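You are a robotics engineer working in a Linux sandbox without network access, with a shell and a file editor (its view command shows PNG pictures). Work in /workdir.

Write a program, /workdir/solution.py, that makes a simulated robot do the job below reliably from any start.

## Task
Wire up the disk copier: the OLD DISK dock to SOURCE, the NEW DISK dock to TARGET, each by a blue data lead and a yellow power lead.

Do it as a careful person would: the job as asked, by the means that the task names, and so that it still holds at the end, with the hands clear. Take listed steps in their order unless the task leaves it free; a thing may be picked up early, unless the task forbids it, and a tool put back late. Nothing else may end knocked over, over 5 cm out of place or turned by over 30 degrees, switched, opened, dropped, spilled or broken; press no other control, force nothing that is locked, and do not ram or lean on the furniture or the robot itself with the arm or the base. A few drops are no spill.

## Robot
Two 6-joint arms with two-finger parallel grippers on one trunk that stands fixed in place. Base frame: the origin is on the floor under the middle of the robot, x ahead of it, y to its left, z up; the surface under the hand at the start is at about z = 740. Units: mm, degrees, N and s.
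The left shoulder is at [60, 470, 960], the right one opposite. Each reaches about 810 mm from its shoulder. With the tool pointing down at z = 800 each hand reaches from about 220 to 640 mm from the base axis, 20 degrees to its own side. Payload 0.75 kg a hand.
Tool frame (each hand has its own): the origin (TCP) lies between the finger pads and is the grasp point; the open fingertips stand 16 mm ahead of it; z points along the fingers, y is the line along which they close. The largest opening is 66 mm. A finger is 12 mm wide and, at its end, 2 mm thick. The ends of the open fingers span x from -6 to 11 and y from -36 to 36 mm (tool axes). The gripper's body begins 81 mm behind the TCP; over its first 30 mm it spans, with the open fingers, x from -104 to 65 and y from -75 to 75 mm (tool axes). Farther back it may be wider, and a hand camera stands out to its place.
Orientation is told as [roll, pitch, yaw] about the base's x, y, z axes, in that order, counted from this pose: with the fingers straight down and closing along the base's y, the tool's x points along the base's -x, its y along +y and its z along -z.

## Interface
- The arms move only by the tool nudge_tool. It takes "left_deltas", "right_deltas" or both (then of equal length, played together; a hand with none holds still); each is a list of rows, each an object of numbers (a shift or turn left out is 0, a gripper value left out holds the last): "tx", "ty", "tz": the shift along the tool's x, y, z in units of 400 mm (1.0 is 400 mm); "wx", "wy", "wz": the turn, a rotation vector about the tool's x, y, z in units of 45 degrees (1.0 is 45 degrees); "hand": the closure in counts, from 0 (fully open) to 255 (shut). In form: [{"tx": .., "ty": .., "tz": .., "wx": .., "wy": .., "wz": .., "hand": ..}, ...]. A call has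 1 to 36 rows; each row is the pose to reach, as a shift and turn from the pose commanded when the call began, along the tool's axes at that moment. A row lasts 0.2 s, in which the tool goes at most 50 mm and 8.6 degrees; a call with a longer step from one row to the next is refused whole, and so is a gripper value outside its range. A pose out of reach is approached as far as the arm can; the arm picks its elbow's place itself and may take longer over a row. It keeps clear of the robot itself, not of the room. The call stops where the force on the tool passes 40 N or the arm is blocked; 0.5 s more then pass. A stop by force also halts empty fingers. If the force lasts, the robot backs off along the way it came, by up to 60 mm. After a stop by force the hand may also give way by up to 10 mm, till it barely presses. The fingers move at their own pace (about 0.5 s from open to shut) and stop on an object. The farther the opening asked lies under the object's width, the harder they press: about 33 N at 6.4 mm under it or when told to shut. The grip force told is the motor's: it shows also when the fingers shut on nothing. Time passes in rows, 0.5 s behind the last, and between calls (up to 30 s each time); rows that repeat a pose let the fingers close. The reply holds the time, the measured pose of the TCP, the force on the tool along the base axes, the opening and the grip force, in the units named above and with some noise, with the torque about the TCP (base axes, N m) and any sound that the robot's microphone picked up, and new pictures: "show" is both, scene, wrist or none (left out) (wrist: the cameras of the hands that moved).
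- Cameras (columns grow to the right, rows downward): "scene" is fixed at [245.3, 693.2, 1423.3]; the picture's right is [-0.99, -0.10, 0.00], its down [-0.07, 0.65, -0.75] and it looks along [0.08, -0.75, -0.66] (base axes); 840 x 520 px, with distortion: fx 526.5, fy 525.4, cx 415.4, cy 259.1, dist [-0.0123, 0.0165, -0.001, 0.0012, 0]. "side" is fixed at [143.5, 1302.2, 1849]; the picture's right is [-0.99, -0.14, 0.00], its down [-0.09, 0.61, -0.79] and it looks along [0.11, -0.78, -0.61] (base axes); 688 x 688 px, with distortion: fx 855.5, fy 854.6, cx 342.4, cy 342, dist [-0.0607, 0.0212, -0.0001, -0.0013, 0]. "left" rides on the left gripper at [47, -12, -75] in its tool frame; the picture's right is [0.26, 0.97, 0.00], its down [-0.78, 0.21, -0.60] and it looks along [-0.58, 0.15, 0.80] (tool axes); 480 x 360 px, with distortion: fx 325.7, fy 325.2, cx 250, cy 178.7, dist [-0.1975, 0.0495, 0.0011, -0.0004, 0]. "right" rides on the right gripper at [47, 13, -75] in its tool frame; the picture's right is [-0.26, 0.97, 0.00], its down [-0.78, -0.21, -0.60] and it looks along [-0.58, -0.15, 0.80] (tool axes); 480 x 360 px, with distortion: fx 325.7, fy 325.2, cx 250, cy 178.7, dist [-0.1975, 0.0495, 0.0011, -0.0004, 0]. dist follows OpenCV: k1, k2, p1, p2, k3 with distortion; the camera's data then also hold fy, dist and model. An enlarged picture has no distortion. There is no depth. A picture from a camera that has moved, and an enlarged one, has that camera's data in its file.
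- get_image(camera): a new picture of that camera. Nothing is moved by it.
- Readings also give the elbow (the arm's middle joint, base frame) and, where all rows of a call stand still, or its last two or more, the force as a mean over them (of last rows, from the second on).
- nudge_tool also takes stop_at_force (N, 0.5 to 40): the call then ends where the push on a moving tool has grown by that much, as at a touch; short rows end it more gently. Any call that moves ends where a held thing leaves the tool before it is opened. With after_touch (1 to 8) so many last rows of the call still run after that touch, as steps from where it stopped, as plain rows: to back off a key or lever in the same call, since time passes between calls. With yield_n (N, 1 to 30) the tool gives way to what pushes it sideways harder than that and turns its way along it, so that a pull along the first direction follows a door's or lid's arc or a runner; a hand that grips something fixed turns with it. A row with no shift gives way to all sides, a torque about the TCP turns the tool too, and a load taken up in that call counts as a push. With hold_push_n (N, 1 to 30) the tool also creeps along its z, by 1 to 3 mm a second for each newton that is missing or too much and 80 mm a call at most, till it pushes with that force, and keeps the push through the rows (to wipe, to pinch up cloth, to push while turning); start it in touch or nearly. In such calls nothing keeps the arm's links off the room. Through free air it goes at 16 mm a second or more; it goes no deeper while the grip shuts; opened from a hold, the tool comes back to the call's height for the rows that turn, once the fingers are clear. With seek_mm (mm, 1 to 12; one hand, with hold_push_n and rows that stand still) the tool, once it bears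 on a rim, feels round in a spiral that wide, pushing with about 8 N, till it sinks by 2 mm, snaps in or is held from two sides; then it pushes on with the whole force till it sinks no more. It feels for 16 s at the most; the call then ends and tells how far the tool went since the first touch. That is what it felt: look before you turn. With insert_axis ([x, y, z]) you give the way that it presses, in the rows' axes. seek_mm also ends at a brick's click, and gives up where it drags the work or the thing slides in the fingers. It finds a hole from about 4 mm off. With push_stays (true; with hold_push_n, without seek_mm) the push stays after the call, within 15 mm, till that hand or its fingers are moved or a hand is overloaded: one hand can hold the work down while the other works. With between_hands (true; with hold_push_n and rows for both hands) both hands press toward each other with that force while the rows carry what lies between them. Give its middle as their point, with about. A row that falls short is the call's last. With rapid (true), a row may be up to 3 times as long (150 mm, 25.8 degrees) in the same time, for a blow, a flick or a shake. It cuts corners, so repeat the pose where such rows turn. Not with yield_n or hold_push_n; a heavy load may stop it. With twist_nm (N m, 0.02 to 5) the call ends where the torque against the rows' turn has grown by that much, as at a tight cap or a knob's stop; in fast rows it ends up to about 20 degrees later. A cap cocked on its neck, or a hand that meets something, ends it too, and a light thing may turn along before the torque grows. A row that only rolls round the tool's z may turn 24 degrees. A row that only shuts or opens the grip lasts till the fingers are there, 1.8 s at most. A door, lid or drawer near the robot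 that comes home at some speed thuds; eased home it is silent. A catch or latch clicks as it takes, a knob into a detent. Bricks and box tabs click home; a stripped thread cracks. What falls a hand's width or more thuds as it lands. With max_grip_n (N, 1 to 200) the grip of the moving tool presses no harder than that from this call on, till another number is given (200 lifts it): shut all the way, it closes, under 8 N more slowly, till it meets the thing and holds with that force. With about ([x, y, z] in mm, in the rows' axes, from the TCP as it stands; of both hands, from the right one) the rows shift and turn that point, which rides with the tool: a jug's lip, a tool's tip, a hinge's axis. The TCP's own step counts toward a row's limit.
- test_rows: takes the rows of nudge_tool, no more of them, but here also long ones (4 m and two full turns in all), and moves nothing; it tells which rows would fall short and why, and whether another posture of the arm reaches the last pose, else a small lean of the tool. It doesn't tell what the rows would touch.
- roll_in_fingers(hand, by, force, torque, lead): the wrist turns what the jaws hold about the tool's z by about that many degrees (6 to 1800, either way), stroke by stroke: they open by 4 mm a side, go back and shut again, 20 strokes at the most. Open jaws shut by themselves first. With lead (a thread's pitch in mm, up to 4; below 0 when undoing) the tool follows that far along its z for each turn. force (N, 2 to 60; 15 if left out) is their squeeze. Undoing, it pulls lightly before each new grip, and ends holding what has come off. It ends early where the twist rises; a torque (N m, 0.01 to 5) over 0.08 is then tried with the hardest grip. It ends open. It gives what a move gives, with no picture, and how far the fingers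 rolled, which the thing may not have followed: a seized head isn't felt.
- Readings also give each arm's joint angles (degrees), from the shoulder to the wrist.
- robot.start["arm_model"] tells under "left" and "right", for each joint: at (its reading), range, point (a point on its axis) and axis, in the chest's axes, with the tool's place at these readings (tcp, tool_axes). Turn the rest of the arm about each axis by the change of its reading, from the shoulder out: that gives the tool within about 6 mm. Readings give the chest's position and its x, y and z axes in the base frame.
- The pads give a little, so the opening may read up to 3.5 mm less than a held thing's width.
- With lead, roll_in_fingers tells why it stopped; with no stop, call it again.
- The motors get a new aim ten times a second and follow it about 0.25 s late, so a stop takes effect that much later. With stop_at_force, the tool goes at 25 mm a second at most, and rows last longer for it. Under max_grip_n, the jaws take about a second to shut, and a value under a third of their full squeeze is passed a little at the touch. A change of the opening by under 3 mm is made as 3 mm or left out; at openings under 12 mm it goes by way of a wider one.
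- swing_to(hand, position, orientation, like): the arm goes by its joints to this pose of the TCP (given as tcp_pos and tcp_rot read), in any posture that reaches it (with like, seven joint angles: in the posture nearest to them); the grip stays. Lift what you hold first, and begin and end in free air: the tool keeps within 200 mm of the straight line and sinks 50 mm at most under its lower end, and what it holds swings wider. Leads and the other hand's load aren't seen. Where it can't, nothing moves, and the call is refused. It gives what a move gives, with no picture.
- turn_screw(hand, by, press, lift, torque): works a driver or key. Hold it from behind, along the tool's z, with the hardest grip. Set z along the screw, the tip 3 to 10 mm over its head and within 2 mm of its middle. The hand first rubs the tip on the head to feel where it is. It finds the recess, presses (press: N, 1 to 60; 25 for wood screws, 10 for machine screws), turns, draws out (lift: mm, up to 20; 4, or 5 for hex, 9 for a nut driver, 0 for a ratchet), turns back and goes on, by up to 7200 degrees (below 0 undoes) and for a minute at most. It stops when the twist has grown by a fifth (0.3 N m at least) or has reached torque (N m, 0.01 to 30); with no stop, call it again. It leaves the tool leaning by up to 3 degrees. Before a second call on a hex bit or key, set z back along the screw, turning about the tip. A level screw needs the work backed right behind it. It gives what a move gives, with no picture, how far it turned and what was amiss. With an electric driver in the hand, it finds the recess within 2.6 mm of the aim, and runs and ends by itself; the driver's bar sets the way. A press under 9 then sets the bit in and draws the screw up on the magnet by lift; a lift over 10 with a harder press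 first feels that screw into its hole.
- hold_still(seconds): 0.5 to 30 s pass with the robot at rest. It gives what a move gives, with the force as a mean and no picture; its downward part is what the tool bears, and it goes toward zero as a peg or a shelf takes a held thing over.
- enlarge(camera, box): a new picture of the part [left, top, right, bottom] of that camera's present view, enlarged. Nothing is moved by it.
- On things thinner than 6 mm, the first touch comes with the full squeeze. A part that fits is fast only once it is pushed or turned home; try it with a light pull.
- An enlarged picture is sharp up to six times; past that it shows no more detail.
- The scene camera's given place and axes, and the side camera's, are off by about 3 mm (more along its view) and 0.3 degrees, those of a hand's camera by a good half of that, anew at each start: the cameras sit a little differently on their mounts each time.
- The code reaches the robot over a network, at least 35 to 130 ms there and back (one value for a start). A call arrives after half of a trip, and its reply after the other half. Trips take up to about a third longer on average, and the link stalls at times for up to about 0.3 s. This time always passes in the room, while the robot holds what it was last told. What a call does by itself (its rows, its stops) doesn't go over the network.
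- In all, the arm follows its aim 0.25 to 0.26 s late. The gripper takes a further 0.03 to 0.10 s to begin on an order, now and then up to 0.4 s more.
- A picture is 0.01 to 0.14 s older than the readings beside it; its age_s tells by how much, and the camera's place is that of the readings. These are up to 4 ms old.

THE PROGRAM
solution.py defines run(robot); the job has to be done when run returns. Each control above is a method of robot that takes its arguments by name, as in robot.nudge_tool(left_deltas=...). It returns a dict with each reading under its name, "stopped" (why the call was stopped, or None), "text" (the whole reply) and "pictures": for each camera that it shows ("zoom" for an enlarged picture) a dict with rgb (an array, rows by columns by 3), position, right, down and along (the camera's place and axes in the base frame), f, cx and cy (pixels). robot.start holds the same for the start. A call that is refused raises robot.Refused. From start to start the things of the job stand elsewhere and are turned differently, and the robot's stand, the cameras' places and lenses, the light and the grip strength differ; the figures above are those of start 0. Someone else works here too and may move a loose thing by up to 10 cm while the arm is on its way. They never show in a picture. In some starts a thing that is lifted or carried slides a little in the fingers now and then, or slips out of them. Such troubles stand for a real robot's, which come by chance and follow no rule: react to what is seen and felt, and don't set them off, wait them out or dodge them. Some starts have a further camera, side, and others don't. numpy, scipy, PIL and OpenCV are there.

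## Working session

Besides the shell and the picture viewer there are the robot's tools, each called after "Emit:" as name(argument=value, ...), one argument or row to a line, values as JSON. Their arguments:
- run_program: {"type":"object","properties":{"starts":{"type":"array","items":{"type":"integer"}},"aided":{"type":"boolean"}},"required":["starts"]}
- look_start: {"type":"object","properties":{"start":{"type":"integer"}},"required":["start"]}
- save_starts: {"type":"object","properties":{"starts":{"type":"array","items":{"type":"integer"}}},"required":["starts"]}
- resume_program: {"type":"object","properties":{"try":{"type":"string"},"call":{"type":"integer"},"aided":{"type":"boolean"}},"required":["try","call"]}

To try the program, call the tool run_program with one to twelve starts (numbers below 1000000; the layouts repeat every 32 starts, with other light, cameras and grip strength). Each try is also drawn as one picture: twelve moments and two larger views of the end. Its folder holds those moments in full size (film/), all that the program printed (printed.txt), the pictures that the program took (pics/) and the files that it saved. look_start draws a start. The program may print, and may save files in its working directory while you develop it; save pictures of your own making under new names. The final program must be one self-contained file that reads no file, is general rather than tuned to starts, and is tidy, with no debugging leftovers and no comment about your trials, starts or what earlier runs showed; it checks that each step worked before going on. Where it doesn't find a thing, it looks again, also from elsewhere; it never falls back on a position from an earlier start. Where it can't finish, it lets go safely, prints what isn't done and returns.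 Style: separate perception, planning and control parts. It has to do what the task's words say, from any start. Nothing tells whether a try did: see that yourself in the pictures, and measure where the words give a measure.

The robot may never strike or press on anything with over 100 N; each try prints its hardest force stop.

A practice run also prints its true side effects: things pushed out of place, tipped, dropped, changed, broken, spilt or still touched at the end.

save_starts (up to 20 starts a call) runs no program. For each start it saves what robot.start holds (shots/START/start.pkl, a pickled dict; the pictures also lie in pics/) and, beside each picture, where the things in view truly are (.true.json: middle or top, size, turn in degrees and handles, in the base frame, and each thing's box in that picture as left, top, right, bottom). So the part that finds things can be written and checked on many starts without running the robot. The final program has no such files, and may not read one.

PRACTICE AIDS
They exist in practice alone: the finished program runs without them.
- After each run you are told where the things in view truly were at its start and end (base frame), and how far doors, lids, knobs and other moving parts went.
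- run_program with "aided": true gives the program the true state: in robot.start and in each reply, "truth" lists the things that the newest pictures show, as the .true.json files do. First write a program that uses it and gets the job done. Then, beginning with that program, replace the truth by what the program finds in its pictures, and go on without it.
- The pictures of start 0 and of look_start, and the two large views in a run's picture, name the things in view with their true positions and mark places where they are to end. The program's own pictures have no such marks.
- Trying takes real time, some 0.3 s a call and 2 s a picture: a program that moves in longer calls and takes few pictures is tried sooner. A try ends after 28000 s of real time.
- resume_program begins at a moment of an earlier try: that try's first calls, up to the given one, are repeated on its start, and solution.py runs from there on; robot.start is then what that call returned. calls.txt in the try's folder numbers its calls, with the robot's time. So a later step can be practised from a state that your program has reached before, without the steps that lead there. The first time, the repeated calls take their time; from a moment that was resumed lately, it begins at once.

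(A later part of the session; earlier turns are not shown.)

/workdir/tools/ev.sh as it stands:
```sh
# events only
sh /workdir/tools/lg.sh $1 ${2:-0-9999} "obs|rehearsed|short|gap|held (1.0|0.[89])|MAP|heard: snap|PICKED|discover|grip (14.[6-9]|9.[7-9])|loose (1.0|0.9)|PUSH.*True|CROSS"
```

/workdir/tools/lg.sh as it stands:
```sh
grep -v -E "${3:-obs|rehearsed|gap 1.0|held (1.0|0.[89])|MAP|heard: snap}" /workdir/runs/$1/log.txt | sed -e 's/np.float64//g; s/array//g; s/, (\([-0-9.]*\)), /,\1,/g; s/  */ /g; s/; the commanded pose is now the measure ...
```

```bash
cd /workdir && sh tools/lg.sh 027_start45 516-600 "obs" | cut -c1-230; grep -h "PUSH" runs/02[567]_*/log.txt | grep -c True;  grep -h "PUSH" runs/02[567]_*/log.txt | grep False | cut -c1-200
```

```text
516 MAP right {'data': np.False_, 'power': np.False_} 151 [('d', 382, -27, 160, 1.3)]
516 STEP (0.36, 'data', ([383., -27., 745.]), 0, 'right', 'TARGET', None, '', ([ 0.5, 0. , 14.2]),16.0,34.0, 0.28)
520 loose 0.93 [-1.66 2.1 3.18] [ 7.39 1.84 -2.01]
521 rehearsed [ 0.74 -0.82 -3.47] trim [-0.74 0.82 3.47 0.16 -0.1 -0.3 ] q [ 48. 60. 48. 13. 82. -115.]
522 short [0.74 1.75 0.81]
523 grip 15.1 33.0 [-1.8 -2.5 1.6]
524 PICKED (0.36, 'data', ([381., -25., 748.]), 7, 'right', 'TARGET', None, '', ([ 0.5, 0. , 14.2]),16.0,34.0, 0.28)
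525 held 1.0 [-0.56 0.12 16.04] [ 0.4 15.8 -0.3]
527 held 1.0 [-0.54 0.17 15.97] [ 0.4 16.2 -0.7]
531 held 0.98 [-0.48 0.18 15.84] [ 0.4 16.1 -0.6]
535 rehearsed [-1.28 -0.35 -0.18] trim [ 1.1 0.34 2.38 0.1 -0.47 -0.1 ] q [ 49. 54. 53. -12. 65. 53.]
538 held 0.91 [-0.45 0.16 15.82] [ 0.4 16.3 -0.4]
540 PUSH right TARGET data False [[0.8, 1.2, 1.2], (4,1.2,10)] end [1.2 1.63 0.88] [-9.6 -5.1 3.4]
546 held 0.89 [-0.35 0.14 16.14] [ 0.5 17.9 -0.2]
548 PUSH right TARGET data False [[1.1, 1.2, 0.5], (4,1.3,12)] end [1.27 1.39 0.34] [-12.5 -8.9 3. ]
554 held 0.87 [-0.24 0.13 16.33] [ 0.4 19.1 -0.2]
559 PUSH right TARGET data False [[0.6, -0.5, 0.3], (4,1.8,11), (9,2.7,11), (14,3.1,14), (18,3.2,18)] end [ 3.15 0.84 -0.53] [-18.3 2.1 2.3]
567 held 0.94 [-0.21 0.16 16.26] [ 0.3 19.2 -0.2]
572 PUSH right TARGET data False [[0.9, 1.0, 0.1], (4,1.9,11), (9,2.9,10), (14,3.0,14), (18,3.1,17)] end [ 3.13 1.29 -0.72] [-17.4 2.8 4.4]
580 held 0.94 [-0.21 0.16 16.22] [ 0.3 19. -0.1]
587 ! ['heard: snap']
588 PUSH right TARGET data True [[0.9, 0.4, 0.2], (4,2.3,10), (9,2.9,16), (14,5.3,14), (18,5.4,18), (22,5.5,26), (26,9.5,24), (20,9.8,26)] end [9.75 1.03 0.01] [-26.5 -4.8 0.8]
595 gap 1.0 data -0.22
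246
73   PUSH left SOURCE data False [[0.1, -3.1, -0.0], (4, (0.1), 10)] end [ 0.12 -3.37 -0.15] [-9.7  5.7  1.3]
190   PUSH left SOURCE data False [[0.5, -2.2, -0.8], (4, (0.6), 9)] end [ 0.58 -2.16 -1.02] [-8.6  3.3  1.2]
437   PUSH left TARGET data False [[1.6, -1.5, 0.5], (4, (1.6), 8), (9, (1.7), 13)] end [ 1.72 -1.64  0.19] [-12.7   3.2   0.9]
496   PUSH left SOURCE data False [[0.7, -1.1, -0.1], (4, (1.1), 11)] end [ 1.07 -0.62 -0.19] [-10.9   6.3   2.1]
75   PUSH left SOURCE data False [[0.5, -3.9, -0.3], (4, (0.6), 5)] end [ 0.57 -4.43 -0.4 ] [-4.9 -0.9  1.4]
207   PUSH left SOURCE data False [[0.8, -1.2, 1.4], (4, (0.9), 11)] end [ 0.94 -1.34  1.03] [-11.2   7.8   2.7]
393   PUSH left OLD DISK data False [[1.6, -1.4, -1.3], (4, (1.8), 11), (9, (1.9), 14)] end [ 1.91 -1.52 -1.53] [-14.4   1.2   2.9]
164   PUSH left SOURCE data False [[0.9, -0.9, -0.7], (4, (1.1), 7)] end [ 1.14 -0.85 -0.83] [-7.3  1.   4.7]
234   PUSH left OLD DISK data False [[0.5, -2.5, -1.9], (4, (0.6), 12)] end [ 0.57 -2.6  -2.09] [-12.1   1.8   2.2]
385   PUSH right TARGET data False [[1.0, 2.4, -0.1], (4, (1.0), 10)] end [ 1.04  2.23 -0.12] [-9.7 -5.3  0. ]
205   PUSH right TARGET data False [[1.3, 2.1, -0.8], (4, (1.4), 7), (9, (1.5), 10)] end [ 1.51  2.57 -1.17] [-9.9  0.8  1.8]
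194   PUSH left SOURCE data False [[1.0, -2.2, -0.7], (4, (1.1), 9)] end [ 1.09 -2.18 -0.64] [-9.1  3.7  2.6]
540   PUSH right TARGET data False [[0.8, 1.2, 1.2], (4, (1.2), 10)] end [1.2  1.63 0.88] [-9.6 -5.1  3.4]
548   PUSH right TARGET data False [[1.1, 1.2, 0.5], (4, (1.3), 12)] end [1.27 1.39 0.34] [-12.5  -8.9   3. ]
559   PUSH right TARGET data False [[0.6, -0.5, 0.3], (4, (1.8), 11), (9, (2.7), 11), (14, (3.1), 14), (18, (3.2), 18)] end [ 3.15  0.84 -0.53] [-18.3   2.1   2.3]
572   PUSH right TARGET data False [[0.9, 1.0, 0.1], (4, (1.9), 11), (9, (2.9), 10), (14, (3.0), 14), (18, (3.1), 17)] end [ 3.13  1.29 -0.72] [-17.4   2.8   4.4]
121   PUSH left SOURCE data False [[1.0, -0.9, 0.0], (4, (1.3), 10)] end [ 1.26 -0.8  -0.31] [-9.9  6.5  4.8]
168   PUSH left SOURCE data False [[0.5, -1.8, -1.4], (4, (1.1), 8)] end [ 1.06 -2.62 -1.56] [-8.2  1.4  2.1]
323   PUSH left TARGET data False [[2.2, -2.3, -0.8], (4, (2.3), 9), (9, (2.4), 14), (14, (2.5), 16)] end [ 2.48 -2.54 -1.18] [-16.   -0.5   2.6]
```

View /workdir/runs/027_start45/film.png

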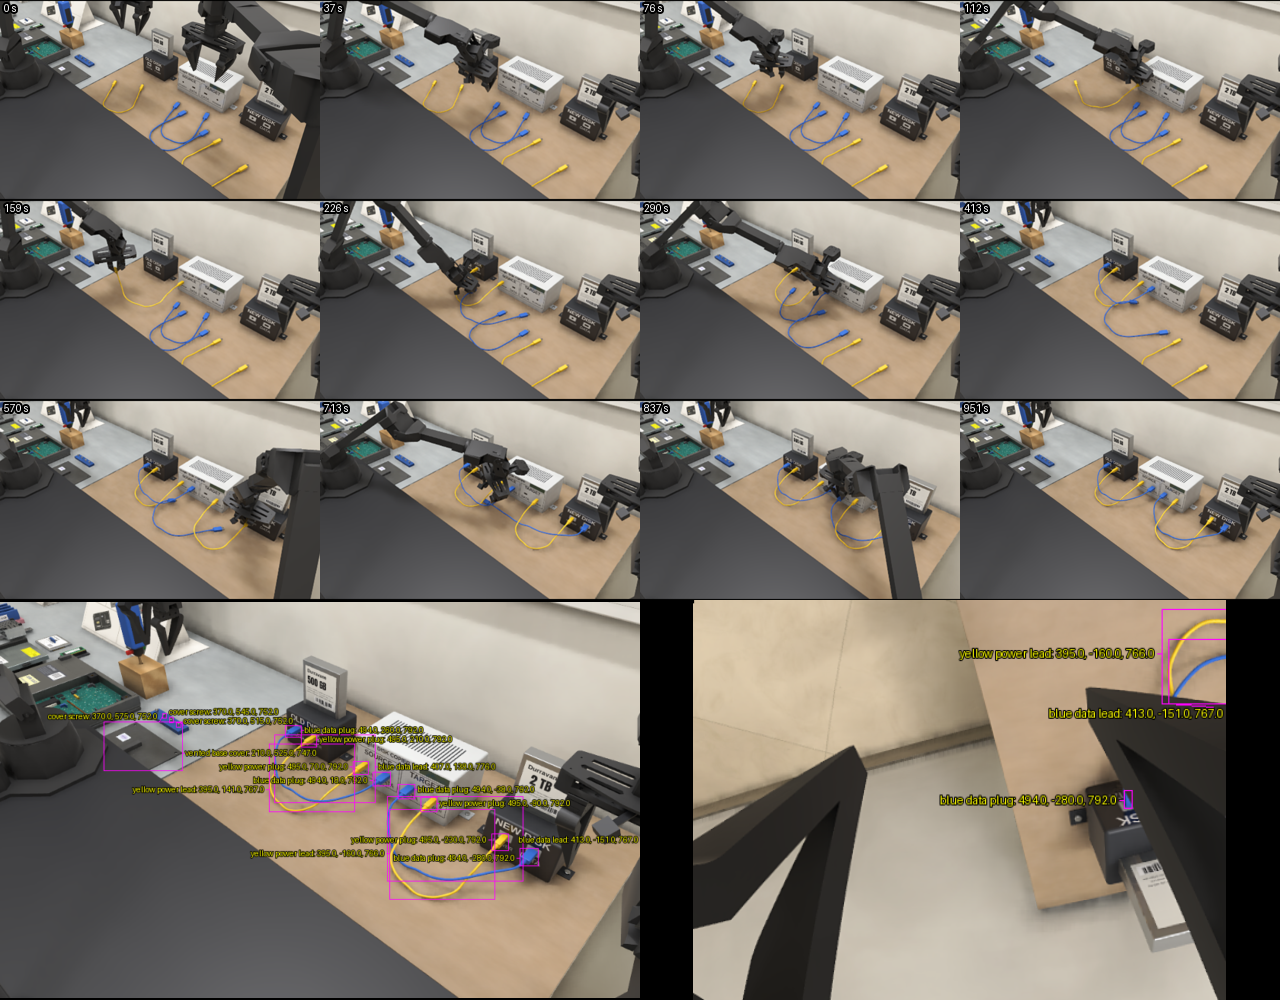

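```bash
cd /workdir && df -h . | tail -1; du -sh runs; diff -rq src bak/src027 && echo same
```

```text
/dev/vda        252G  8.0G   74G  10% /
6.4G	runs
same
```

Emit:
run_program(
  starts=[1025,2050,3075,4101,5126,6152,7177,8202,9227,10254,11280,12305],
)

```text
start 1025: the program ran to its end; ended at 736 s after 517 calls; force stops 0; side effects: none; picture: runs/028_start1025/film.png
truly, at the start (base frame, mm): blue data lead middle [282.0, -86.0, 744.0]; blue data plug middle [353.0, 13.0, 745.0], turned -65.0 degrees; blue data plug middle [402.0, -97.0, 745.0], turned -66.0 degrees; blue data lead middle [335.0, -122.0, 743.0]; blue data plug middle [432.0, -50.0, 745.0], turned -83.0 degrees; blue data plug middle [446.0, -169.0, 745.0], turned -83.0 degrees; yellow power lead middle [343.0, 308.0, 743.0]; yellow power plug middle [464.0, 304.0, 745.0], turned -122.0 degrees; yellow power plug middle [400.0, 202.0, 745.0], turned -122.0 degrees; yellow power lead middle [317.0, -270.0, 743.0]; yellow power plug middle [433.0, -236.0, 745.0], turned -104.0 degrees; yellow power plug middle [404.0, -353.0, 745.0], turned -104.0 degrees
truly, at the end (base frame, mm): blue data lead middle [407.0, 140.0, 778.0]; blue data plug middle [494.0, 260.0, 793.0], turned -90.0 degrees; blue data plug middle [494.0, 18.0, 792.0], turned -92.0 degrees; blue data lead middle [408.0, -159.0, 774.0]; blue data plug middle [494.0, -39.0, 792.0], turned -89.0 degrees; blue data plug middle [494.0, -280.0, 793.0], turned -90.0 degrees; yellow power lead middle [395.0, 140.0, 767.0]; yellow power plug middle [495.0, 210.0, 792.0], turned -90.0 degrees; yellow power plug middle [495.0, 70.0, 792.0], turned -90.0 degrees; yellow power lead middle [395.0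, -161.0, 767.0]; yellow power plug middle [495.0, -90.0, 792.0], turned -90.0 degrees; yellow power plug middle [495.0, -230.0, 792.0], turned -90.0 degrees; cover screw middle [370.0, 515.0, 752.0], turned -90.0 degrees; cover screw middle [370.0, 545.0, 752.0], turned -90.0 degrees; vented base cover middle [210.0, 525.0, 747.0], turned -90.0 degrees; cover screw middle [370.0, 575.0, 752.0], turned -90.0 degrees
All four leads are plugged in.
pS pO dm dS x dO x pm pN pT dT dN real 1103 s

start 2050: the program ran to its end; ended at 687 s after 506 calls; force stops 0; side effects: none; picture: runs/028_start2050/film.png
truly, at the start (base frame, mm): blue data lead middle [264.0, 202.0, 744.0]; blue data plug middle [375.0, 251.0, 745.0], turned -93.0 degrees; blue data plug middle [363.0, 134.0, 745.0], turned -97.0 degrees; blue data lead middle [299.0, 8.0, 743.0]; blue data plug middle [394.0, 82.0, 745.0], turned -82.0 degrees; blue data plug middle [411.0, -37.0, 745.0], turned -82.0 degrees; yellow power lead middle [289.0, 320.0, 743.0]; yellow power plug middle [371.0, 408.0, 745.0], turned -73.0 degrees; yellow power plug middle [406.0, 293.0, 745.0], turned -74.0 degrees; yellow power lead middle [284.0, -106.0, 744.0]; yellow power plug middle [334.0, 4.0, 746.0], turned -55.0 degrees; yellow power plug middle [405.0, -94.0, 745.0], turned -55.0 degrees; cover screw middle [320.0, 615.0, 752.0], turned -90.0 degrees; cover screw middle [320.0, 645.0, 752.0], turned -90.0 degrees; blue screw stand middle [320.0, 660.0, 745.0], turned -90.0 degrees; cover screw middle [320.0, 675.0, 752.0], turned -90.0 degrees
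truly, at the end (base frame, mm): blue data lead middle [358.0, 239.0, 773.0]; blue data plug middle [444.0, 360.0, 792.0], turned -90.0 degrees; blue data plug middle [444.0, 118.0, 792.0], turned -91.0 degrees; blue data lead middle [358.0, -59.0, 773.0]; blue data plug middle [444.0, 62.0, 792.0], turned -90.0 degrees; blue data plug middle [444.0, -180.0, 792.0], turned -90.0 degrees; yellow power lead middle [345.0, 241.0, 767.0]; yellow power plug middle [445.0, 310.0, 792.0], turned -90.0 degrees; yellow power plug middle [445.0, 170.0, 792.0], turned -90.0 degrees; yellow power lead middle [345.0, -60.0, 767.0]; yellow power plug middle [444.0, 10.0, 792.0], turned -90.0 degrees; yellow power plug middle [444.0, -130.0, 792.0], turned -90.0 degrees; cover screw middle [320.0, 645.0, 752.0], turned -90.0 degrees; blue screw stand middle [320.0, 660.0, 745.0], turned -90.0 degrees; vented base cover middle [160.0, 625.0, 747.0], turned -90.0 degrees; cover screw middle [320.0, 675.0, 752.0], turned -90.0 degrees
Trying again: something is in the fingers' way
All four leads are plugged in.
dS dO pT pN dN x dT pS pO real 1107 s

start 3075: the program ran to its end; ended at 671 s after 506 calls; force stops 0; side effects: none; picture: runs/028_start3075/film.png
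truly, at the start (base frame, mm): blue data lead middle [346.0, 67.0, 743.0]; blue data plug middle [441.0, 141.0, 745.0], turned -82.0 degrees; blue data plug middle [458.0, 22.0, 745.0], turned -82.0 degrees; blue data lead middle [308.0, -34.0, 744.0]; blue data plug middle [384.0, 62.0, 745.0], turned -67.0 degrees; blue data plug middle [426.0, -50.0, 745.0], turned -67.0 degrees; yellow power lead middle [317.0, 236.0, 743.0]; yellow power plug middle [391.0, 332.0, 745.0], turned -68.0 degrees; yellow power plug middle [437.0, 221.0, 745.0], turned -68.0 degrees; yellow power lead middle [353.0, -273.0, 743.0]; yellow power plug middle [460.0, -217.0, 745.0], turned -92.0 degrees; yellow power plug middle [456.0, -337.0, 745.0], turned -92.0 degrees
truly, at the end (base frame, mm): blue data lead middle [408.0, 139.0, 774.0]; blue data plug middle [494.0, 260.0, 793.0], turned -90.0 degrees; blue data plug middle [494.0, 18.0, 792.0], turned -91.0 degrees; blue data lead middle [408.0, -159.0, 775.0]; blue data plug middle [494.0, -39.0, 792.0], turned -89.0 degrees; blue data plug middle [494.0, -280.0, 792.0], turned -90.0 degrees; yellow power lead middle [395.0, 141.0, 766.0]; yellow power plug middle [495.0, 210.0, 792.0], turned -90.0 degrees; yellow power plug middle [495.0, 70.0, 792.0], turned -90.0 degrees; yellow power lead middle [395.0, -161.0, 768.0]; yellow power plug middle [495.0, -90.0, 792.0], turned -90.0 degrees; yellow power plug middle [495.0, -230.0, 792.0], turned -90.0 degrees; vented base cover middle [210.0, 525.0, 747.0], turned -90.0 degrees; blue screw stand middle [370.0, 560.0, 745.0], turned -90.0 degrees; electric cross screwdriver middle [429.0, 750.0, 899.0], turned -90.0 degrees; way bar (green end pushed in: it drives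 in; red: o middle [424.0, 750.0, 848.0], slid to 5.0 (shut -5.0, open 5.0)
truly, parts that move: way bar (green end pushed in: it drives in; red: o slides from -5 (shut) to 5 (open) mm: 5 at the start, 5 to 5 on the way, 5 at the end
All four leads are plugged in.
pS pO dm pT pN dT dN dS x dO real 1036 s

start 4101: the program ran to its end; ended at 645 s after 459 calls; force stops 0; side effects: none; picture: runs/028_start4101/film.png
truly, at the start (base frame, mm): blue data lead middle [300.0, 68.0, 743.0]; blue data plug middle [390.0, 149.0, 745.0], turned -78.0 degrees; blue data plug middle [416.0, 32.0, 745.0], turned -78.0 degrees; blue data lead middle [321.0, -98.0, 743.0]; blue data plug middle [406.0, -12.0, 745.0], turned -74.0 degrees; blue data plug middle [438.0, -128.0, 745.0], turned -74.0 degrees; yellow power lead middle [310.0, 242.0, 743.0]; yellow power plug middle [408.0, 313.0, 745.0], turned -84.0 degrees; yellow power plug middle [421.0, 194.0, 745.0], turned -84.0 degrees; yellow power lead middle [343.0, -239.0, 743.0]; yellow power plug middle [452.0, -185.0, 745.0], turned -94.0 degrees; yellow power plug middle [445.0, -305.0, 745.0], turned -94.0 degrees
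truly, at the end (base frame, mm): blue data lead middle [408.0, 139.0, 775.0]; blue data plug middle [494.0, 260.0, 793.0], turned -90.0 degrees; blue data plug middle [494.0, 18.0, 792.0], turned -91.0 degrees; blue data lead middle [408.0, -159.0, 773.0]; blue data plug middle [494.0, -39.0, 792.0], turned -88.0 degrees; blue data plug middle [494.0, -280.0, 792.0], turned -90.0 degrees; yellow power lead middle [395.0, 140.0, 768.0]; yellow power plug middle [495.0, 210.0, 792.0], turned -90.0 degrees; yellow power plug middle [495.0, 70.0, 792.0], turned -90.0 degrees; yellow power lead middle [395.0, -160.0, 767.0]; yellow power plug middle [495.0, -90.0, 792.0], turned -90.0 degrees; yellow power plug middle [495.0, -230.0, 792.0], turned -90.0 degrees; cover screw middle [370.0, 515.0, 752.0], turned -90.0 degrees; cover screw middle [370.0, 545.0, 752.0], turned -90.0 degrees; vented base cover middle [210.0, 525.0, 747.0], turned -90.0 degrees; cover screw middle [370.0, 575.0, 752.0], turned -90.0 degrees
All four leads are plugged in.
pS pO dS x dO pT pN dT dN real 990 s

start 5126: the program ran to its end; ended at 572 s after 440 calls; force stops 0; side effects: none; picture: runs/028_start5126/film.png
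truly, at the start (base frame, mm): blue data lead middle [321.0, 103.0, 743.0]; blue data plug middle [441.0, 123.0, 745.0], turned -109.0 degrees; blue data plug middle [397.0, 11.0, 745.0], turned -111.0 degrees; blue data lead middle [346.0, -96.0, 743.0]; blue data plug middle [451.0, -36.0, 745.0], turned -90.0 degrees; blue data plug middle [451.0, -156.0, 745.0], turned -90.0 degrees; yellow power lead middle [335.0, 153.0, 744.0]; yellow power plug middle [449.0, 188.0, 745.0], turned -102.0 degrees; yellow power plug middle [426.0, 71.0, 745.0], turned -104.0 degrees; yellow power lead middle [291.0, -269.0, 743.0]; yellow power plug middle [382.0, -189.0, 745.0], turned -78.0 degrees; yellow power plug middle [406.0, -306.0, 745.0], turned -78.0 degrees
truly, at the end (base frame, mm): blue data lead middle [409.0, 139.0, 774.0]; blue data plug middle [494.0, 260.0, 793.0], turned -90.0 degrees; blue data plug middle [494.0, 18.0, 792.0], turned -91.0 degrees; blue data lead middle [408.0, -159.0, 774.0]; blue data plug middle [494.0, -38.0, 792.0], turned -89.0 degrees; blue data plug middle [494.0, -280.0, 792.0], turned -90.0 degrees; yellow power lead middle [395.0, 141.0, 766.0]; yellow power plug middle [495.0, 210.0, 792.0], turned -90.0 degrees; yellow power plug middle [495.0, 70.0, 792.0], turned -90.0 degrees; yellow power lead middle [395.0, -161.0, 767.0]; yellow power plug middle [495.0, -90.0, 792.0], turned -90.0 degrees; yellow power plug middle [495.0, -230.0, 792.0], turned -90.0 degrees; vented base cover middle [210.0, 525.0, 747.0], turned -90.0 degrees; blue screw stand middle [370.0, 560.0, 745.0], turned -90.0 degrees; electric cross screwdriver middle [429.0, 750.0, 899.0], turned -90.0 degrees
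All four leads are plugged in.
pS pO dS dO pT pN dT dN real 894 s

start 6152: the program ran to its end; ended at 717 s after 502 calls; force stops 0; side effects: none; picture: runs/028_start6152/film.png
truly, at the start (base frame, mm): blue data lead middle [259.0, -18.0, 744.0]; blue data plug middle [371.0, 26.0, 745.0], turned -97.0 degrees; blue data plug middle [354.0, -92.0, 745.0], turned -99.0 degrees; blue data lead middle [283.0, -30.0, 743.0]; blue data plug middle [406.0, -41.0, 745.0], turned -124.0 degrees; blue data plug middle [333.0, -139.0, 745.0], turned -120.0 degrees; yellow power lead middle [257.0, 293.0, 743.0]; yellow power plug middle [378.0, 301.0, 745.0], turned -116.0 degrees; yellow power plug middle [325.0, 193.0, 745.0], turned -116.0 degrees; yellow power lead middle [267.0, -268.0, 743.0]; yellow power plug middle [364.0, -196.0, 745.0], turned -83.0 degrees; yellow power plug middle [378.0, -315.0, 745.0], turned -83.0 degrees
truly, at the end (base frame, mm): blue data lead middle [357.0, 140.0, 778.0]; blue data plug middle [444.0, 260.0, 793.0], turned -90.0 degrees; blue data plug middle [444.0, 19.0, 792.0], turned -92.0 degrees; blue data lead middle [359.0, -158.0, 774.0]; blue data plug middle [444.0, -38.0, 793.0], turned -90.0 degrees; blue data plug middle [444.0, -280.0, 792.0], turned -91.0 degrees; yellow power lead middle [345.0, 140.0, 768.0]; yellow power plug middle [445.0, 210.0, 792.0], turned -90.0 degrees; yellow power plug middle [445.0, 70.0, 792.0], turned -90.0 degrees; yellow power lead middle [345.0, -160.0, 767.0]; yellow power plug middle [445.0, -90.0, 792.0], turned -90.0 degrees; yellow power plug middle [445.0, -230.0, 792.0], turned -90.0 degrees; cover screw middle [320.0, 515.0, 752.0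], turned -90.0 degrees; cover screw middle [320.0, 545.0, 752.0], turned -90.0 degrees; cover screw middle [320.0, 575.0, 752.0], turned -90.0 degrees; blue screw stand middle [320.0, 560.0, 745.0], turned -90.0 degrees
All four leads are plugged in.
pS pO dm dS dO pT pN dN ddrag dT real 1082 s

start 7177: the program ran to its end; ended at 653 s after 480 calls; force stops 0; side effects: none; picture: runs/028_start7177/film.png
truly, at the start (base frame, mm): blue data lead middle [312.0, 96.0, 744.0]; blue data plug middle [419.0, 155.0, 745.0], turned -92.0 degrees; blue data plug middle [415.0, 33.0, 745.0], turned -91.0 degrees; blue data lead middle [310.0, -67.0, 743.0]; blue data plug middle [422.0, -21.0, 745.0], turned -97.0 degrees; blue data plug middle [406.0, -140.0, 745.0], turned -97.0 degrees; yellow power lead middle [365.0, 191.0, 743.0]; yellow power plug middle [483.0, 213.0, 745.0], turned -108.0 degrees; yellow power plug middle [445.0, 99.0, 745.0], turned -108.0 degrees; yellow power lead middle [256.0, -171.0, 743.0]; yellow power plug middle [358.0, -105.0, 746.0], turned -86.0 degrees; yellow power plug middle [364.0, -225.0, 745.0], turned -87.0 degrees
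truly, at the end (base frame, mm): blue data lead middle [408.0, 139.0, 774.0]; blue data plug middle [494.0, 260.0, 792.0], turned -89.0 degrees; blue data plug middle [494.0, 18.0, 792.0], turned -91.0 degrees; blue data lead middle [408.0, -159.0, 775.0]; blue data plug middle [494.0, -39.0, 792.0], turned -88.0 degrees; blue data plug middle [494.0, -280.0, 792.0], turned -90.0 degrees; yellow power lead middle [395.0, 140.0, 767.0]; yellow power plug middle [495.0, 210.0, 792.0], turned -90.0 degrees; yellow power plug middle [495.0, 70.0, 792.0], turned -90.0 degrees; yellow power lead middle [395.0, -161.0, 768.0]; yellow power plug middle [495.0, -90.0, 792.0], turned -90.0 degrees; yellow power plug middle [495.0, -230.0, 792.0], turned -90.0 degrees; vented base cover middle [210.0, 525.0, 747.0], turned -90.0 degrees; blue screw stand middle [370.0, 560.0, 745.0], turned -90.0 degrees; electric cross screwdriver middle [429.0, 750.0, 899.0], turned -90.0 degrees; tool block middle [430.0, 750.0, 775.0], turned -90.0 degrees
truly, parts that move: way bar (green end pushed in: it drives in; red: o slides from -5 (shut) to 5 (open) mm: 5 at the start, 5 to 5 on the way, 5 at the end
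All four leads are plugged in.
pT pN dT dN pm dO dS pS pO real 1041 s

start 8202: the program ran to its end; ended at 663 s after 497 calls; force stops 0; side effects: none; picture: runs/028_start8202/film.png
truly, at the start (base frame, mm): blue data lead middle [268.0, -28.0, 744.0]; blue data plug middle [370.0, 37.0, 745.0], turned -87.0 degrees; blue data plug middle [376.0, -83.0, 745.0], turned -87.0 degrees; blue data lead middle [298.0, -100.0, 743.0]; blue data plug middle [406.0, -45.0, 745.0], turned -93.0 degrees; blue data plug middle [400.0, -165.0, 745.0], turned -93.0 degrees; yellow power lead middle [350.0, 298.0, 743.0]; yellow power plug middle [471.0, 297.0, 745.0], turned -120.0 degrees; yellow power plug middle [411.0, 193.0, 745.0], turned -120.0 degrees; yellow power lead middle [336.0, -315.0, 743.0]; yellow power plug middle [429.0, -237.0, 745.0], turned -80.0 degrees; yellow power plug middle [450.0, -355.0, 745.0], turned -80.0 degrees
truly, at the end (base frame, mm): blue data lead middle [407.0, 139.0, 776.0]; blue data plug middle [494.0, 260.0, 793.0], turned -90.0 degrees; blue data plug middle [494.0, 18.0, 792.0], turned -91.0 degrees; blue data lead middle [408.0, -159.0, 775.0]; blue data plug middle [494.0, -39.0, 792.0], turned -89.0 degrees; blue data plug middle [494.0, -280.0, 793.0], turned -90.0 degrees; yellow power lead middle [395.0, 140.0, 767.0]; yellow power plug middle [495.0, 210.0, 792.0], turned -90.0 degrees; yellow power plug middle [495.0, 70.0, 792.0], turned -90.0 degrees; yellow power lead middle [395.0, -161.0, 768.0]; yellow power plug middle [495.0, -90.0, 792.0], turned -90.0 degrees; yellow power plug middle [495.0, -230.0, 792.0], turned -90.0 degrees; cover screw middle [370.0, 515.0, 752.0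], turned -90.0 degrees; cover screw middle [370.0, 545.0, 752.0], turned -90.0 degrees; vented base cover middle [210.0, 525.0, 747.0], turned -90.0 degrees; cover screw middle [370.0, 575.0, 752.0], turned -90.0 degrees
All four leads are plugged in.
pS pO dm dS x dO pT pN dT dN real 1023 s

start 9227: the program ran to its end; ended at 672 s after 479 calls; force stops 0; side effects: none; picture: runs/028_start9227/film.png
truly, at the start (base frame, mm): blue data lead middle [295.0, 120.0, 743.0]; blue data plug middle [414.0, 137.0, 745.0], turned -111.0 degrees; blue data plug middle [371.0, 26.0, 745.0], turned -111.0 degrees; blue data lead middle [307.0, -83.0, 743.0]; blue data plug middle [409.0, -20.0, 745.0], turned -88.0 degrees; blue data plug middle [413.0, -140.0, 745.0], turned -88.0 degrees; yellow power lead middle [354.0, 198.0, 743.0]; yellow power plug middle [417.0, 261.0, 745.0], turned -56.0 degrees; yellow power plug middle [484.0, 161.0, 745.0], turned -56.0 degrees; yellow power lead middle [296.0, -271.0, 743.0]; yellow power plug middle [397.0, -204.0, 745.0], turned -87.0 degrees; yellow power plug middle [404.0, -324.0, 745.0], turned -87.0 degrees
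truly, at the end (base frame, mm): blue data lead middle [407.0, 139.0, 776.0]; blue data plug middle [494.0, 260.0, 792.0], turned -90.0 degrees; blue data plug middle [494.0, 18.0, 792.0], turned -91.0 degrees; blue data lead middle [408.0, -159.0, 774.0]; blue data plug middle [494.0, -38.0, 792.0], turned -89.0 degrees; blue data plug middle [494.0, -280.0, 793.0], turned -90.0 degrees; yellow power lead middle [408.0, 177.0, 771.0]; yellow power plug middle [495.0, 210.0, 792.0], turned -90.0 degrees; yellow power plug middle [495.0, 70.0, 792.0], turned -90.0 degrees; yellow power lead middle [395.0, -161.0, 768.0]; yellow power plug middle [495.0, -90.0, 792.0], turned -90.0 degrees; yellow power plug middle [495.0, -230.0, 792.0], turned -90.0 degrees; vented base cover middle [210.0, 525.0, 747.0], turned -90.0 degrees; blue screw stand middle [370.0, 560.0, 745.0], turned -90.0 degrees; electric cross screwdriver middle [429.0, 750.0, 899.0], turned -90.0 degrees; way bar (green end pushed in: it drives in; red: o middle [424.0, 750.0, 848.0], slid to 5.0 (shut -5.0, open 5.0)
truly, parts that move: way bar (green end pushed in: it drives in; red: o slides from -5 (shut) to 5 (open) mm: 5 at the start, 5 to 5 on the way, 5 at the end
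All four leads are plugged in.
pS pO dS x x ddrag dO pT pN dT dN real 1046 s

start 10254: the program ran to its end; ended at 620 s after 460 calls; force stops 0; side effects: none; picture: runs/028_start10254/film.png
truly, at the start (base frame, mm): blue data lead middle [330.0, 127.0, 743.0]; blue data plug middle [450.0, 118.0, 745.0], turned -124.0 degrees; blue data plug middle [384.0, 19.0, 745.0], turned -124.0 degrees; blue data lead middle [351.0, -90.0, 743.0]; blue data plug middle [459.0, -37.0, 745.0], turned -94.0 degrees; blue data plug middle [451.0, -157.0, 745.0], turned -94.0 degrees; yellow power lead middle [337.0, 312.0, 743.0]; yellow power plug middle [456.0, 331.0, 745.0], turned -111.0 degrees; yellow power plug middle [414.0, 218.0, 745.0], turned -111.0 degrees; yellow power lead middle [277.0, -166.0, 744.0]; yellow power plug middle [371.0, -89.0, 746.0], turned -81.0 degrees; yellow power plug middle [390.0, -208.0, 745.0], turned -81.0 degrees
truly, at the end (base frame, mm): blue data lead middle [408.0, 139.0, 773.0]; blue data plug middle [494.0, 260.0, 792.0], turned -90.0 degrees; blue data plug middle [494.0, 18.0, 792.0], turned -91.0 degrees; blue data lead middle [408.0, -161.0, 773.0]; blue data plug middle [494.0, -39.0, 792.0], turned -88.0 degrees; blue data plug middle [494.0, -280.0, 793.0], turned -90.0 degrees; yellow power lead middle [395.0, 140.0, 766.0]; yellow power plug middle [495.0, 210.0, 792.0], turned -90.0 degrees; yellow power plug middle [494.0, 70.0, 792.0], turned -90.0 degrees; yellow power lead middle [395.0, -160.0, 767.0]; yellow power plug middle [495.0, -90.0, 792.0], turned -90.0 degrees; yellow power plug middle [495.0, -230.0, 792.0], turned -90.0 degrees; vented base cover middle [210.0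, 525.0, 747.0], turned -90.0 degrees; blue screw stand middle [370.0, 560.0, 745.0], turned -90.0 degrees; electric cross screwdriver middle [429.0, 750.0, 899.0], turned -90.0 degrees; way bar (green end pushed in: it drives in; red: o middle [424.0, 750.0, 848.0], slid to 5.0 (shut -5.0, open 5.0)
truly, parts that move: way bar (green end pushed in: it drives in; red: o slides from -5 (shut) to 5 (open) mm: 5 at the start, 5 to 5 on the way, 5 at the end
All four leads are plugged in.
pS pO dS x dO pT pN dT dN real 990 s

start 11280: the program ran to its end; ended at 735 s after 524 calls; force stops 0; side effects: none; picture: runs/028_start11280/film.png
truly, at the start (base frame, mm): blue data lead middle [343.0, 6.0, 743.0]; blue data plug middle [436.0, 83.0, 745.0], turned -81.0 degrees; blue data plug middle [456.0, -36.0, 745.0], turned -80.0 degrees; blue data lead middle [334.0, -56.0, 744.0]; blue data plug middle [433.0, 11.0, 745.0], turned -86.0 degrees; blue data plug middle [443.0, -109.0, 745.0], turned -86.0 degrees; yellow power lead middle [324.0, 247.0, 743.0]; yellow power plug middle [439.0, 282.0, 745.0], turned -103.0 degrees; yellow power plug middle [412.0, 165.0, 745.0], turned -103.0 degrees; yellow power lead middle [287.0, -224.0, 743.0]; yellow power plug middle [371.0, -137.0, 745.0], turned -74.0 degrees; yellow power plug middle [404.0, -252.0, 745.0], turned -74.0 degrees; cover screw middle [370.0, 565.0, 752.0], turned -90.0 degrees
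truly, at the end (base frame, mm): blue data lead middle [407.0, 190.0, 776.0]; blue data plug middle [495.0, 310.0, 792.0], turned -90.0 degrees; blue data plug middle [494.0, 68.0, 793.0], turned -90.0 degrees; blue data lead middle [408.0, -110.0, 773.0]; blue data plug middle [494.0, 11.0, 792.0], turned -88.0 degrees; blue data plug middle [494.0, -230.0, 792.0], turned -91.0 degrees; yellow power lead middle [395.0, 190.0, 766.0]; yellow power plug middle [495.0, 260.0, 792.0], turned -90.0 degrees; yellow power plug middle [494.0, 120.0, 792.0], turned -90.0 degrees; yellow power lead middle [394.0, -110.0, 770.0]; yellow power plug middle [495.0, -40.0, 792.0], turned -90.0 degrees; yellow power plug middle [495.0, -180.0, 792.0], turned -90.0 degrees; vented base cover middle [210.0, 575.0, 747.0], turned -90.0 degrees; blue screw stand middle [370.0, 610.0, 745.0], turned -90.0 degrees; electric cross screwdriver middle [429.0, 800.0, 899.0], turned -90.0 degrees
All four leads are plugged in.
pS pO dT dN pT pN dm dO dm dS real 1122 s

start 12305: the program ran to its end; ended at 703 s after 508 calls; force stops 0; side effects: none; picture: runs/028_start12305/film.png
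truly, at the start (base frame, mm): blue data lead middle [341.0, 119.0, 743.0]; blue data plug middle [462.0, 128.0, 745.0], turned -115.0 degrees; blue data plug middle [409.0, 21.0, 745.0], turned -116.0 degrees; blue data lead middle [286.0, -11.0, 743.0]; blue data plug middle [373.0, 74.0, 745.0], turned -77.0 degrees; blue data plug middle [402.0, -45.0, 745.0], turned -76.0 degrees; yellow power lead middle [308.0, 249.0, 743.0]; yellow power plug middle [414.0, 301.0, 745.0], turned -89.0 degrees; yellow power plug middle [412.0, 189.0, 745.0], turned -95.0 degrees; yellow power lead middle [275.0, -231.0, 743.0]; yellow power plug middle [393.0, -207.0, 745.0], turned -108.0 degrees; yellow power plug middle [356.0, -321.0, 745.0], turned -108.0 degrees
truly, at the end (base frame, mm): blue data lead middle [408.0, 140.0, 773.0]; blue data plug middle [494.0, 260.0, 793.0], turned -90.0 degrees; blue data plug middle [494.0, 19.0, 792.0], turned -91.0 degrees; blue data lead middle [407.0, -159.0, 777.0]; blue data plug middle [494.0, -38.0, 792.0], turned -89.0 degrees; blue data plug middle [494.0, -280.0, 793.0], turned -90.0 degrees; yellow power lead middle [395.0, 140.0, 766.0]; yellow power plug middle [495.0, 210.0, 792.0], turned -90.0 degrees; yellow power plug middle [495.0, 70.0, 792.0], turned -90.0 degrees; yellow power lead middle [395.0, -160.0, 767.0]; yellow power plug middle [495.0, -90.0, 792.0], turned -90.0 degrees; yellow power plug middle [495.0, -230.0, 792.0], turned -90.0 degrees; vented base cover middle [210.0, 525.0, 747.0], turned -90.0 degrees; blue screw stand middle [370.0, 560.0, 745.0], turned -90.0 degrees; cover screw middle [370.0, 605.0, 752.0], turned -90.0 degrees; electric cross screwdriver middle [429.0, 750.0, 899.0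], turned -90.0 degrees
All four leads are plugged in.
pT pN dm dT dN pS pO dS dO x real 1075 s
```

View /workdir/runs/028_start9227/film.png

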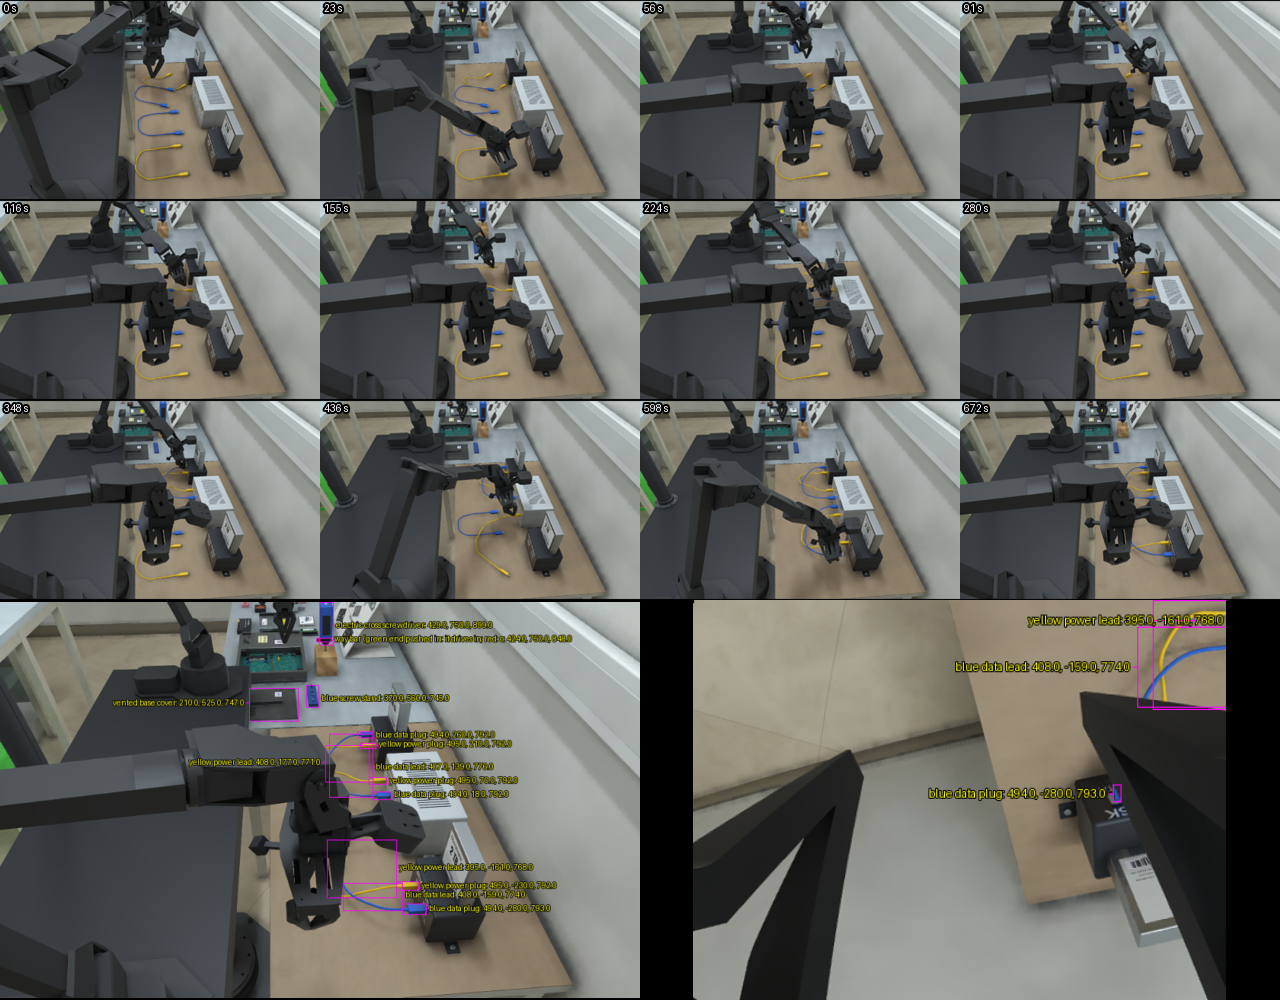

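```bash
cd /workdir; for s in 9227 2050; do echo == $s; sh tools/ev.sh 028_start$s | cut -c1-190; done; grep -h " ! " runs/02[78]_*/log.txt | sed 's/^[0-9]* *//' | cut -c1-120 | sort | uniq -c
```

```text
== 9227
48 STEP (1.56, 'power', ([485., 158., 746.]), 0, 'left', 'SOURCE', None, '', ([ 2.8, 0. , 14.1]),31.0,29.0, 0.06)
58 UP
92 STEP (0.0, 'power', ([421., 256., 746.]), 0, 'left', 'OLD DISK', None, '', ([ 2.7, 0. , 13.8]),26.0,29.0, 0.0)
135 STEP (1.5, 'data', ([371., 19., 745.]), 0, 'left', 'SOURCE', None, '', ([ 2.9, 0. , 14.2]),26.0,34.0, 0.0)
157 PUSH left SOURCE data False [[0.4, -0.9, 0.3], (4,0.5,12)] end [ 0.51 -0.9 0.19] [-11.5 6.5 4.8]
165 PUSH left SOURCE data False [[0.8, -0.6, 0.2], (4,0.9,7)] end [ 0.94 -0.78 -0.03] [-7.3 -0.4 5.8]
196 STEP (1.48, 'data', ([421., 130., 745.]), 0, 'left', 'OLD DISK', (([351., 124., 745.]), 5), 'CORD', ([-39.9, -3.6, 9.7]),-0.0,24.4, 0.08)
201 grip 2.2 32.8 [ 0.6 -2.2 -0.6]
204 DRAGGED (1.48, 'data', ([421., 130., 745.]), 0, 'left', 'OLD DISK', (([351., 124., 745.]), 5), 'CORD', ([-39.9, -3.6, 9.7]),-0.0,24.4, 0.08)
213 STEP (0.0, 'data', ([354., 133., 745.]), 0, 'left', 'OLD DISK', None, '', ([ 2.9, 0. , 14.2]),26.0,34.0, 0.0)
255 STEP (2.5, 'power', ([ 394., -214., 746.]), 0, 'right', 'TARGET', None, '', ([ 2.7, 0. , 13.8]),26.0,29.0, 0.0)
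264 STEP (1.98, 'power', ([ 394., -209., 746.]), 0, 'right', 'TARGET', None, '', ([ 2.7, 0. , 13.8]),26.0,29.0, 0.0)
310 STEP (0.0, 'power', ([ 404., -324., 746.]), 0, 'right', 'NEW DISK', None, '', ([ 2.7, 0. , 13.8]),26.0,29.0, 0.0)
356 STEP (1.5, 'data', ([410., -24., 745.]), 0, 'right', 'TARGET', None, '', ([ 2.9, 0. , 14.2]),26.0,34.0, 0.0)
399 STEP (0.0, 'data', ([ 412., -145., 745.]), 0, 'right', 'NEW DISK', None, '', ([ 2.9, 0. , 14.2]),26.0,34.0, 0.0)
407 UP
479 SAY All four leads are plugged in.
== 2050
48 STEP (2.05, 'data', ([366., 137., 745.]), 0, 'left', 'SOURCE', None, '', ([ 2.9, 0. , 14.2]),26.0,34.0, 0.0)
94 STEP (0.35, 'data', ([378., 255., 745.]), 0, 'left', 'OLD DISK', None, '', ([ 2.9, 0. , 14.2]),26.0,34.0, 0.0)
141 STEP (2.44, 'power', ([337., 5., 746.]), 0, 'left', 'TARGET', None, '', ([ 2.7, 0. , 13.8]),26.0,29.0, 0.0)
150 STEP (2.03, 'power', ([337., 8., 746.]), 0, 'left', 'TARGET', None, '', ([ 2.7, 0. , 13.8]),26.0,29.0, 0.0)
159 UP
160 held 0.79 [ 3.8 0.34 13.6 ] [ 0. 26.1 -0.3]
198 STEP (0.0, 'power', ([409., -87., 746.]), 0, 'right', 'NEW DISK', None, '', ([ 2.7, 0. , 13.8]),26.0,29.0, 0.0)
242 STEP (2.32, 'data', ([417., -32., 745.]), 0, 'right', 'NEW DISK', None, '', ([ 3. , 0. , 14.5]),31.0,23.0, 0.6)
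268 PUSH right NEW DISK data False [[0.9, -1.5, -0.7], (4,1.0,8)] end [ 0.96 -1.62 -0.53] [-7.7 -1.5 0. ]
299 STEP (0.54, 'data', ([405., 82., 745.]), 0, 'left', 'TARGET', None, '', ([ 2.9, 0. , 13.9]),21.0,23.0, 0.54)
307 SAY Trying again: something is in the fingers' way
321 STEP (0.59, 'data', ([401., 85., 745.]), 0, 'left', 'TARGET', None, '', ([ 0.5, 0. , 14.2]),16.0,34.0, 0.59)
369 STEP (3.54, 'power', ([407., 297., 746.]), 0, 'left', 'SOURCE', None, '', ([ 2.7, 0. , 13.8]),26.0,29.0, 0.88)
378 STEP (2.4, 'power', ([408., 297., 746.]), 0, 'left', 'SOURCE', None, '', ([ 2.7, 0. , 13.4]),21.0,18.0, 0.64)
387 UP
424 STEP (0.57, 'power', ([375., 410., 746.]), 0, 'left', 'OLD DISK', None, '', ([ 2.7, 0. , 13.8]),26.0,18.0, 0.46)
506 SAY All four leads are plugged in.
    176 ! ['heard: snap']
      1 ! ['stopped in row 6 (right hand): the held thing left the tool; the commanded pose is now the measured one']
```

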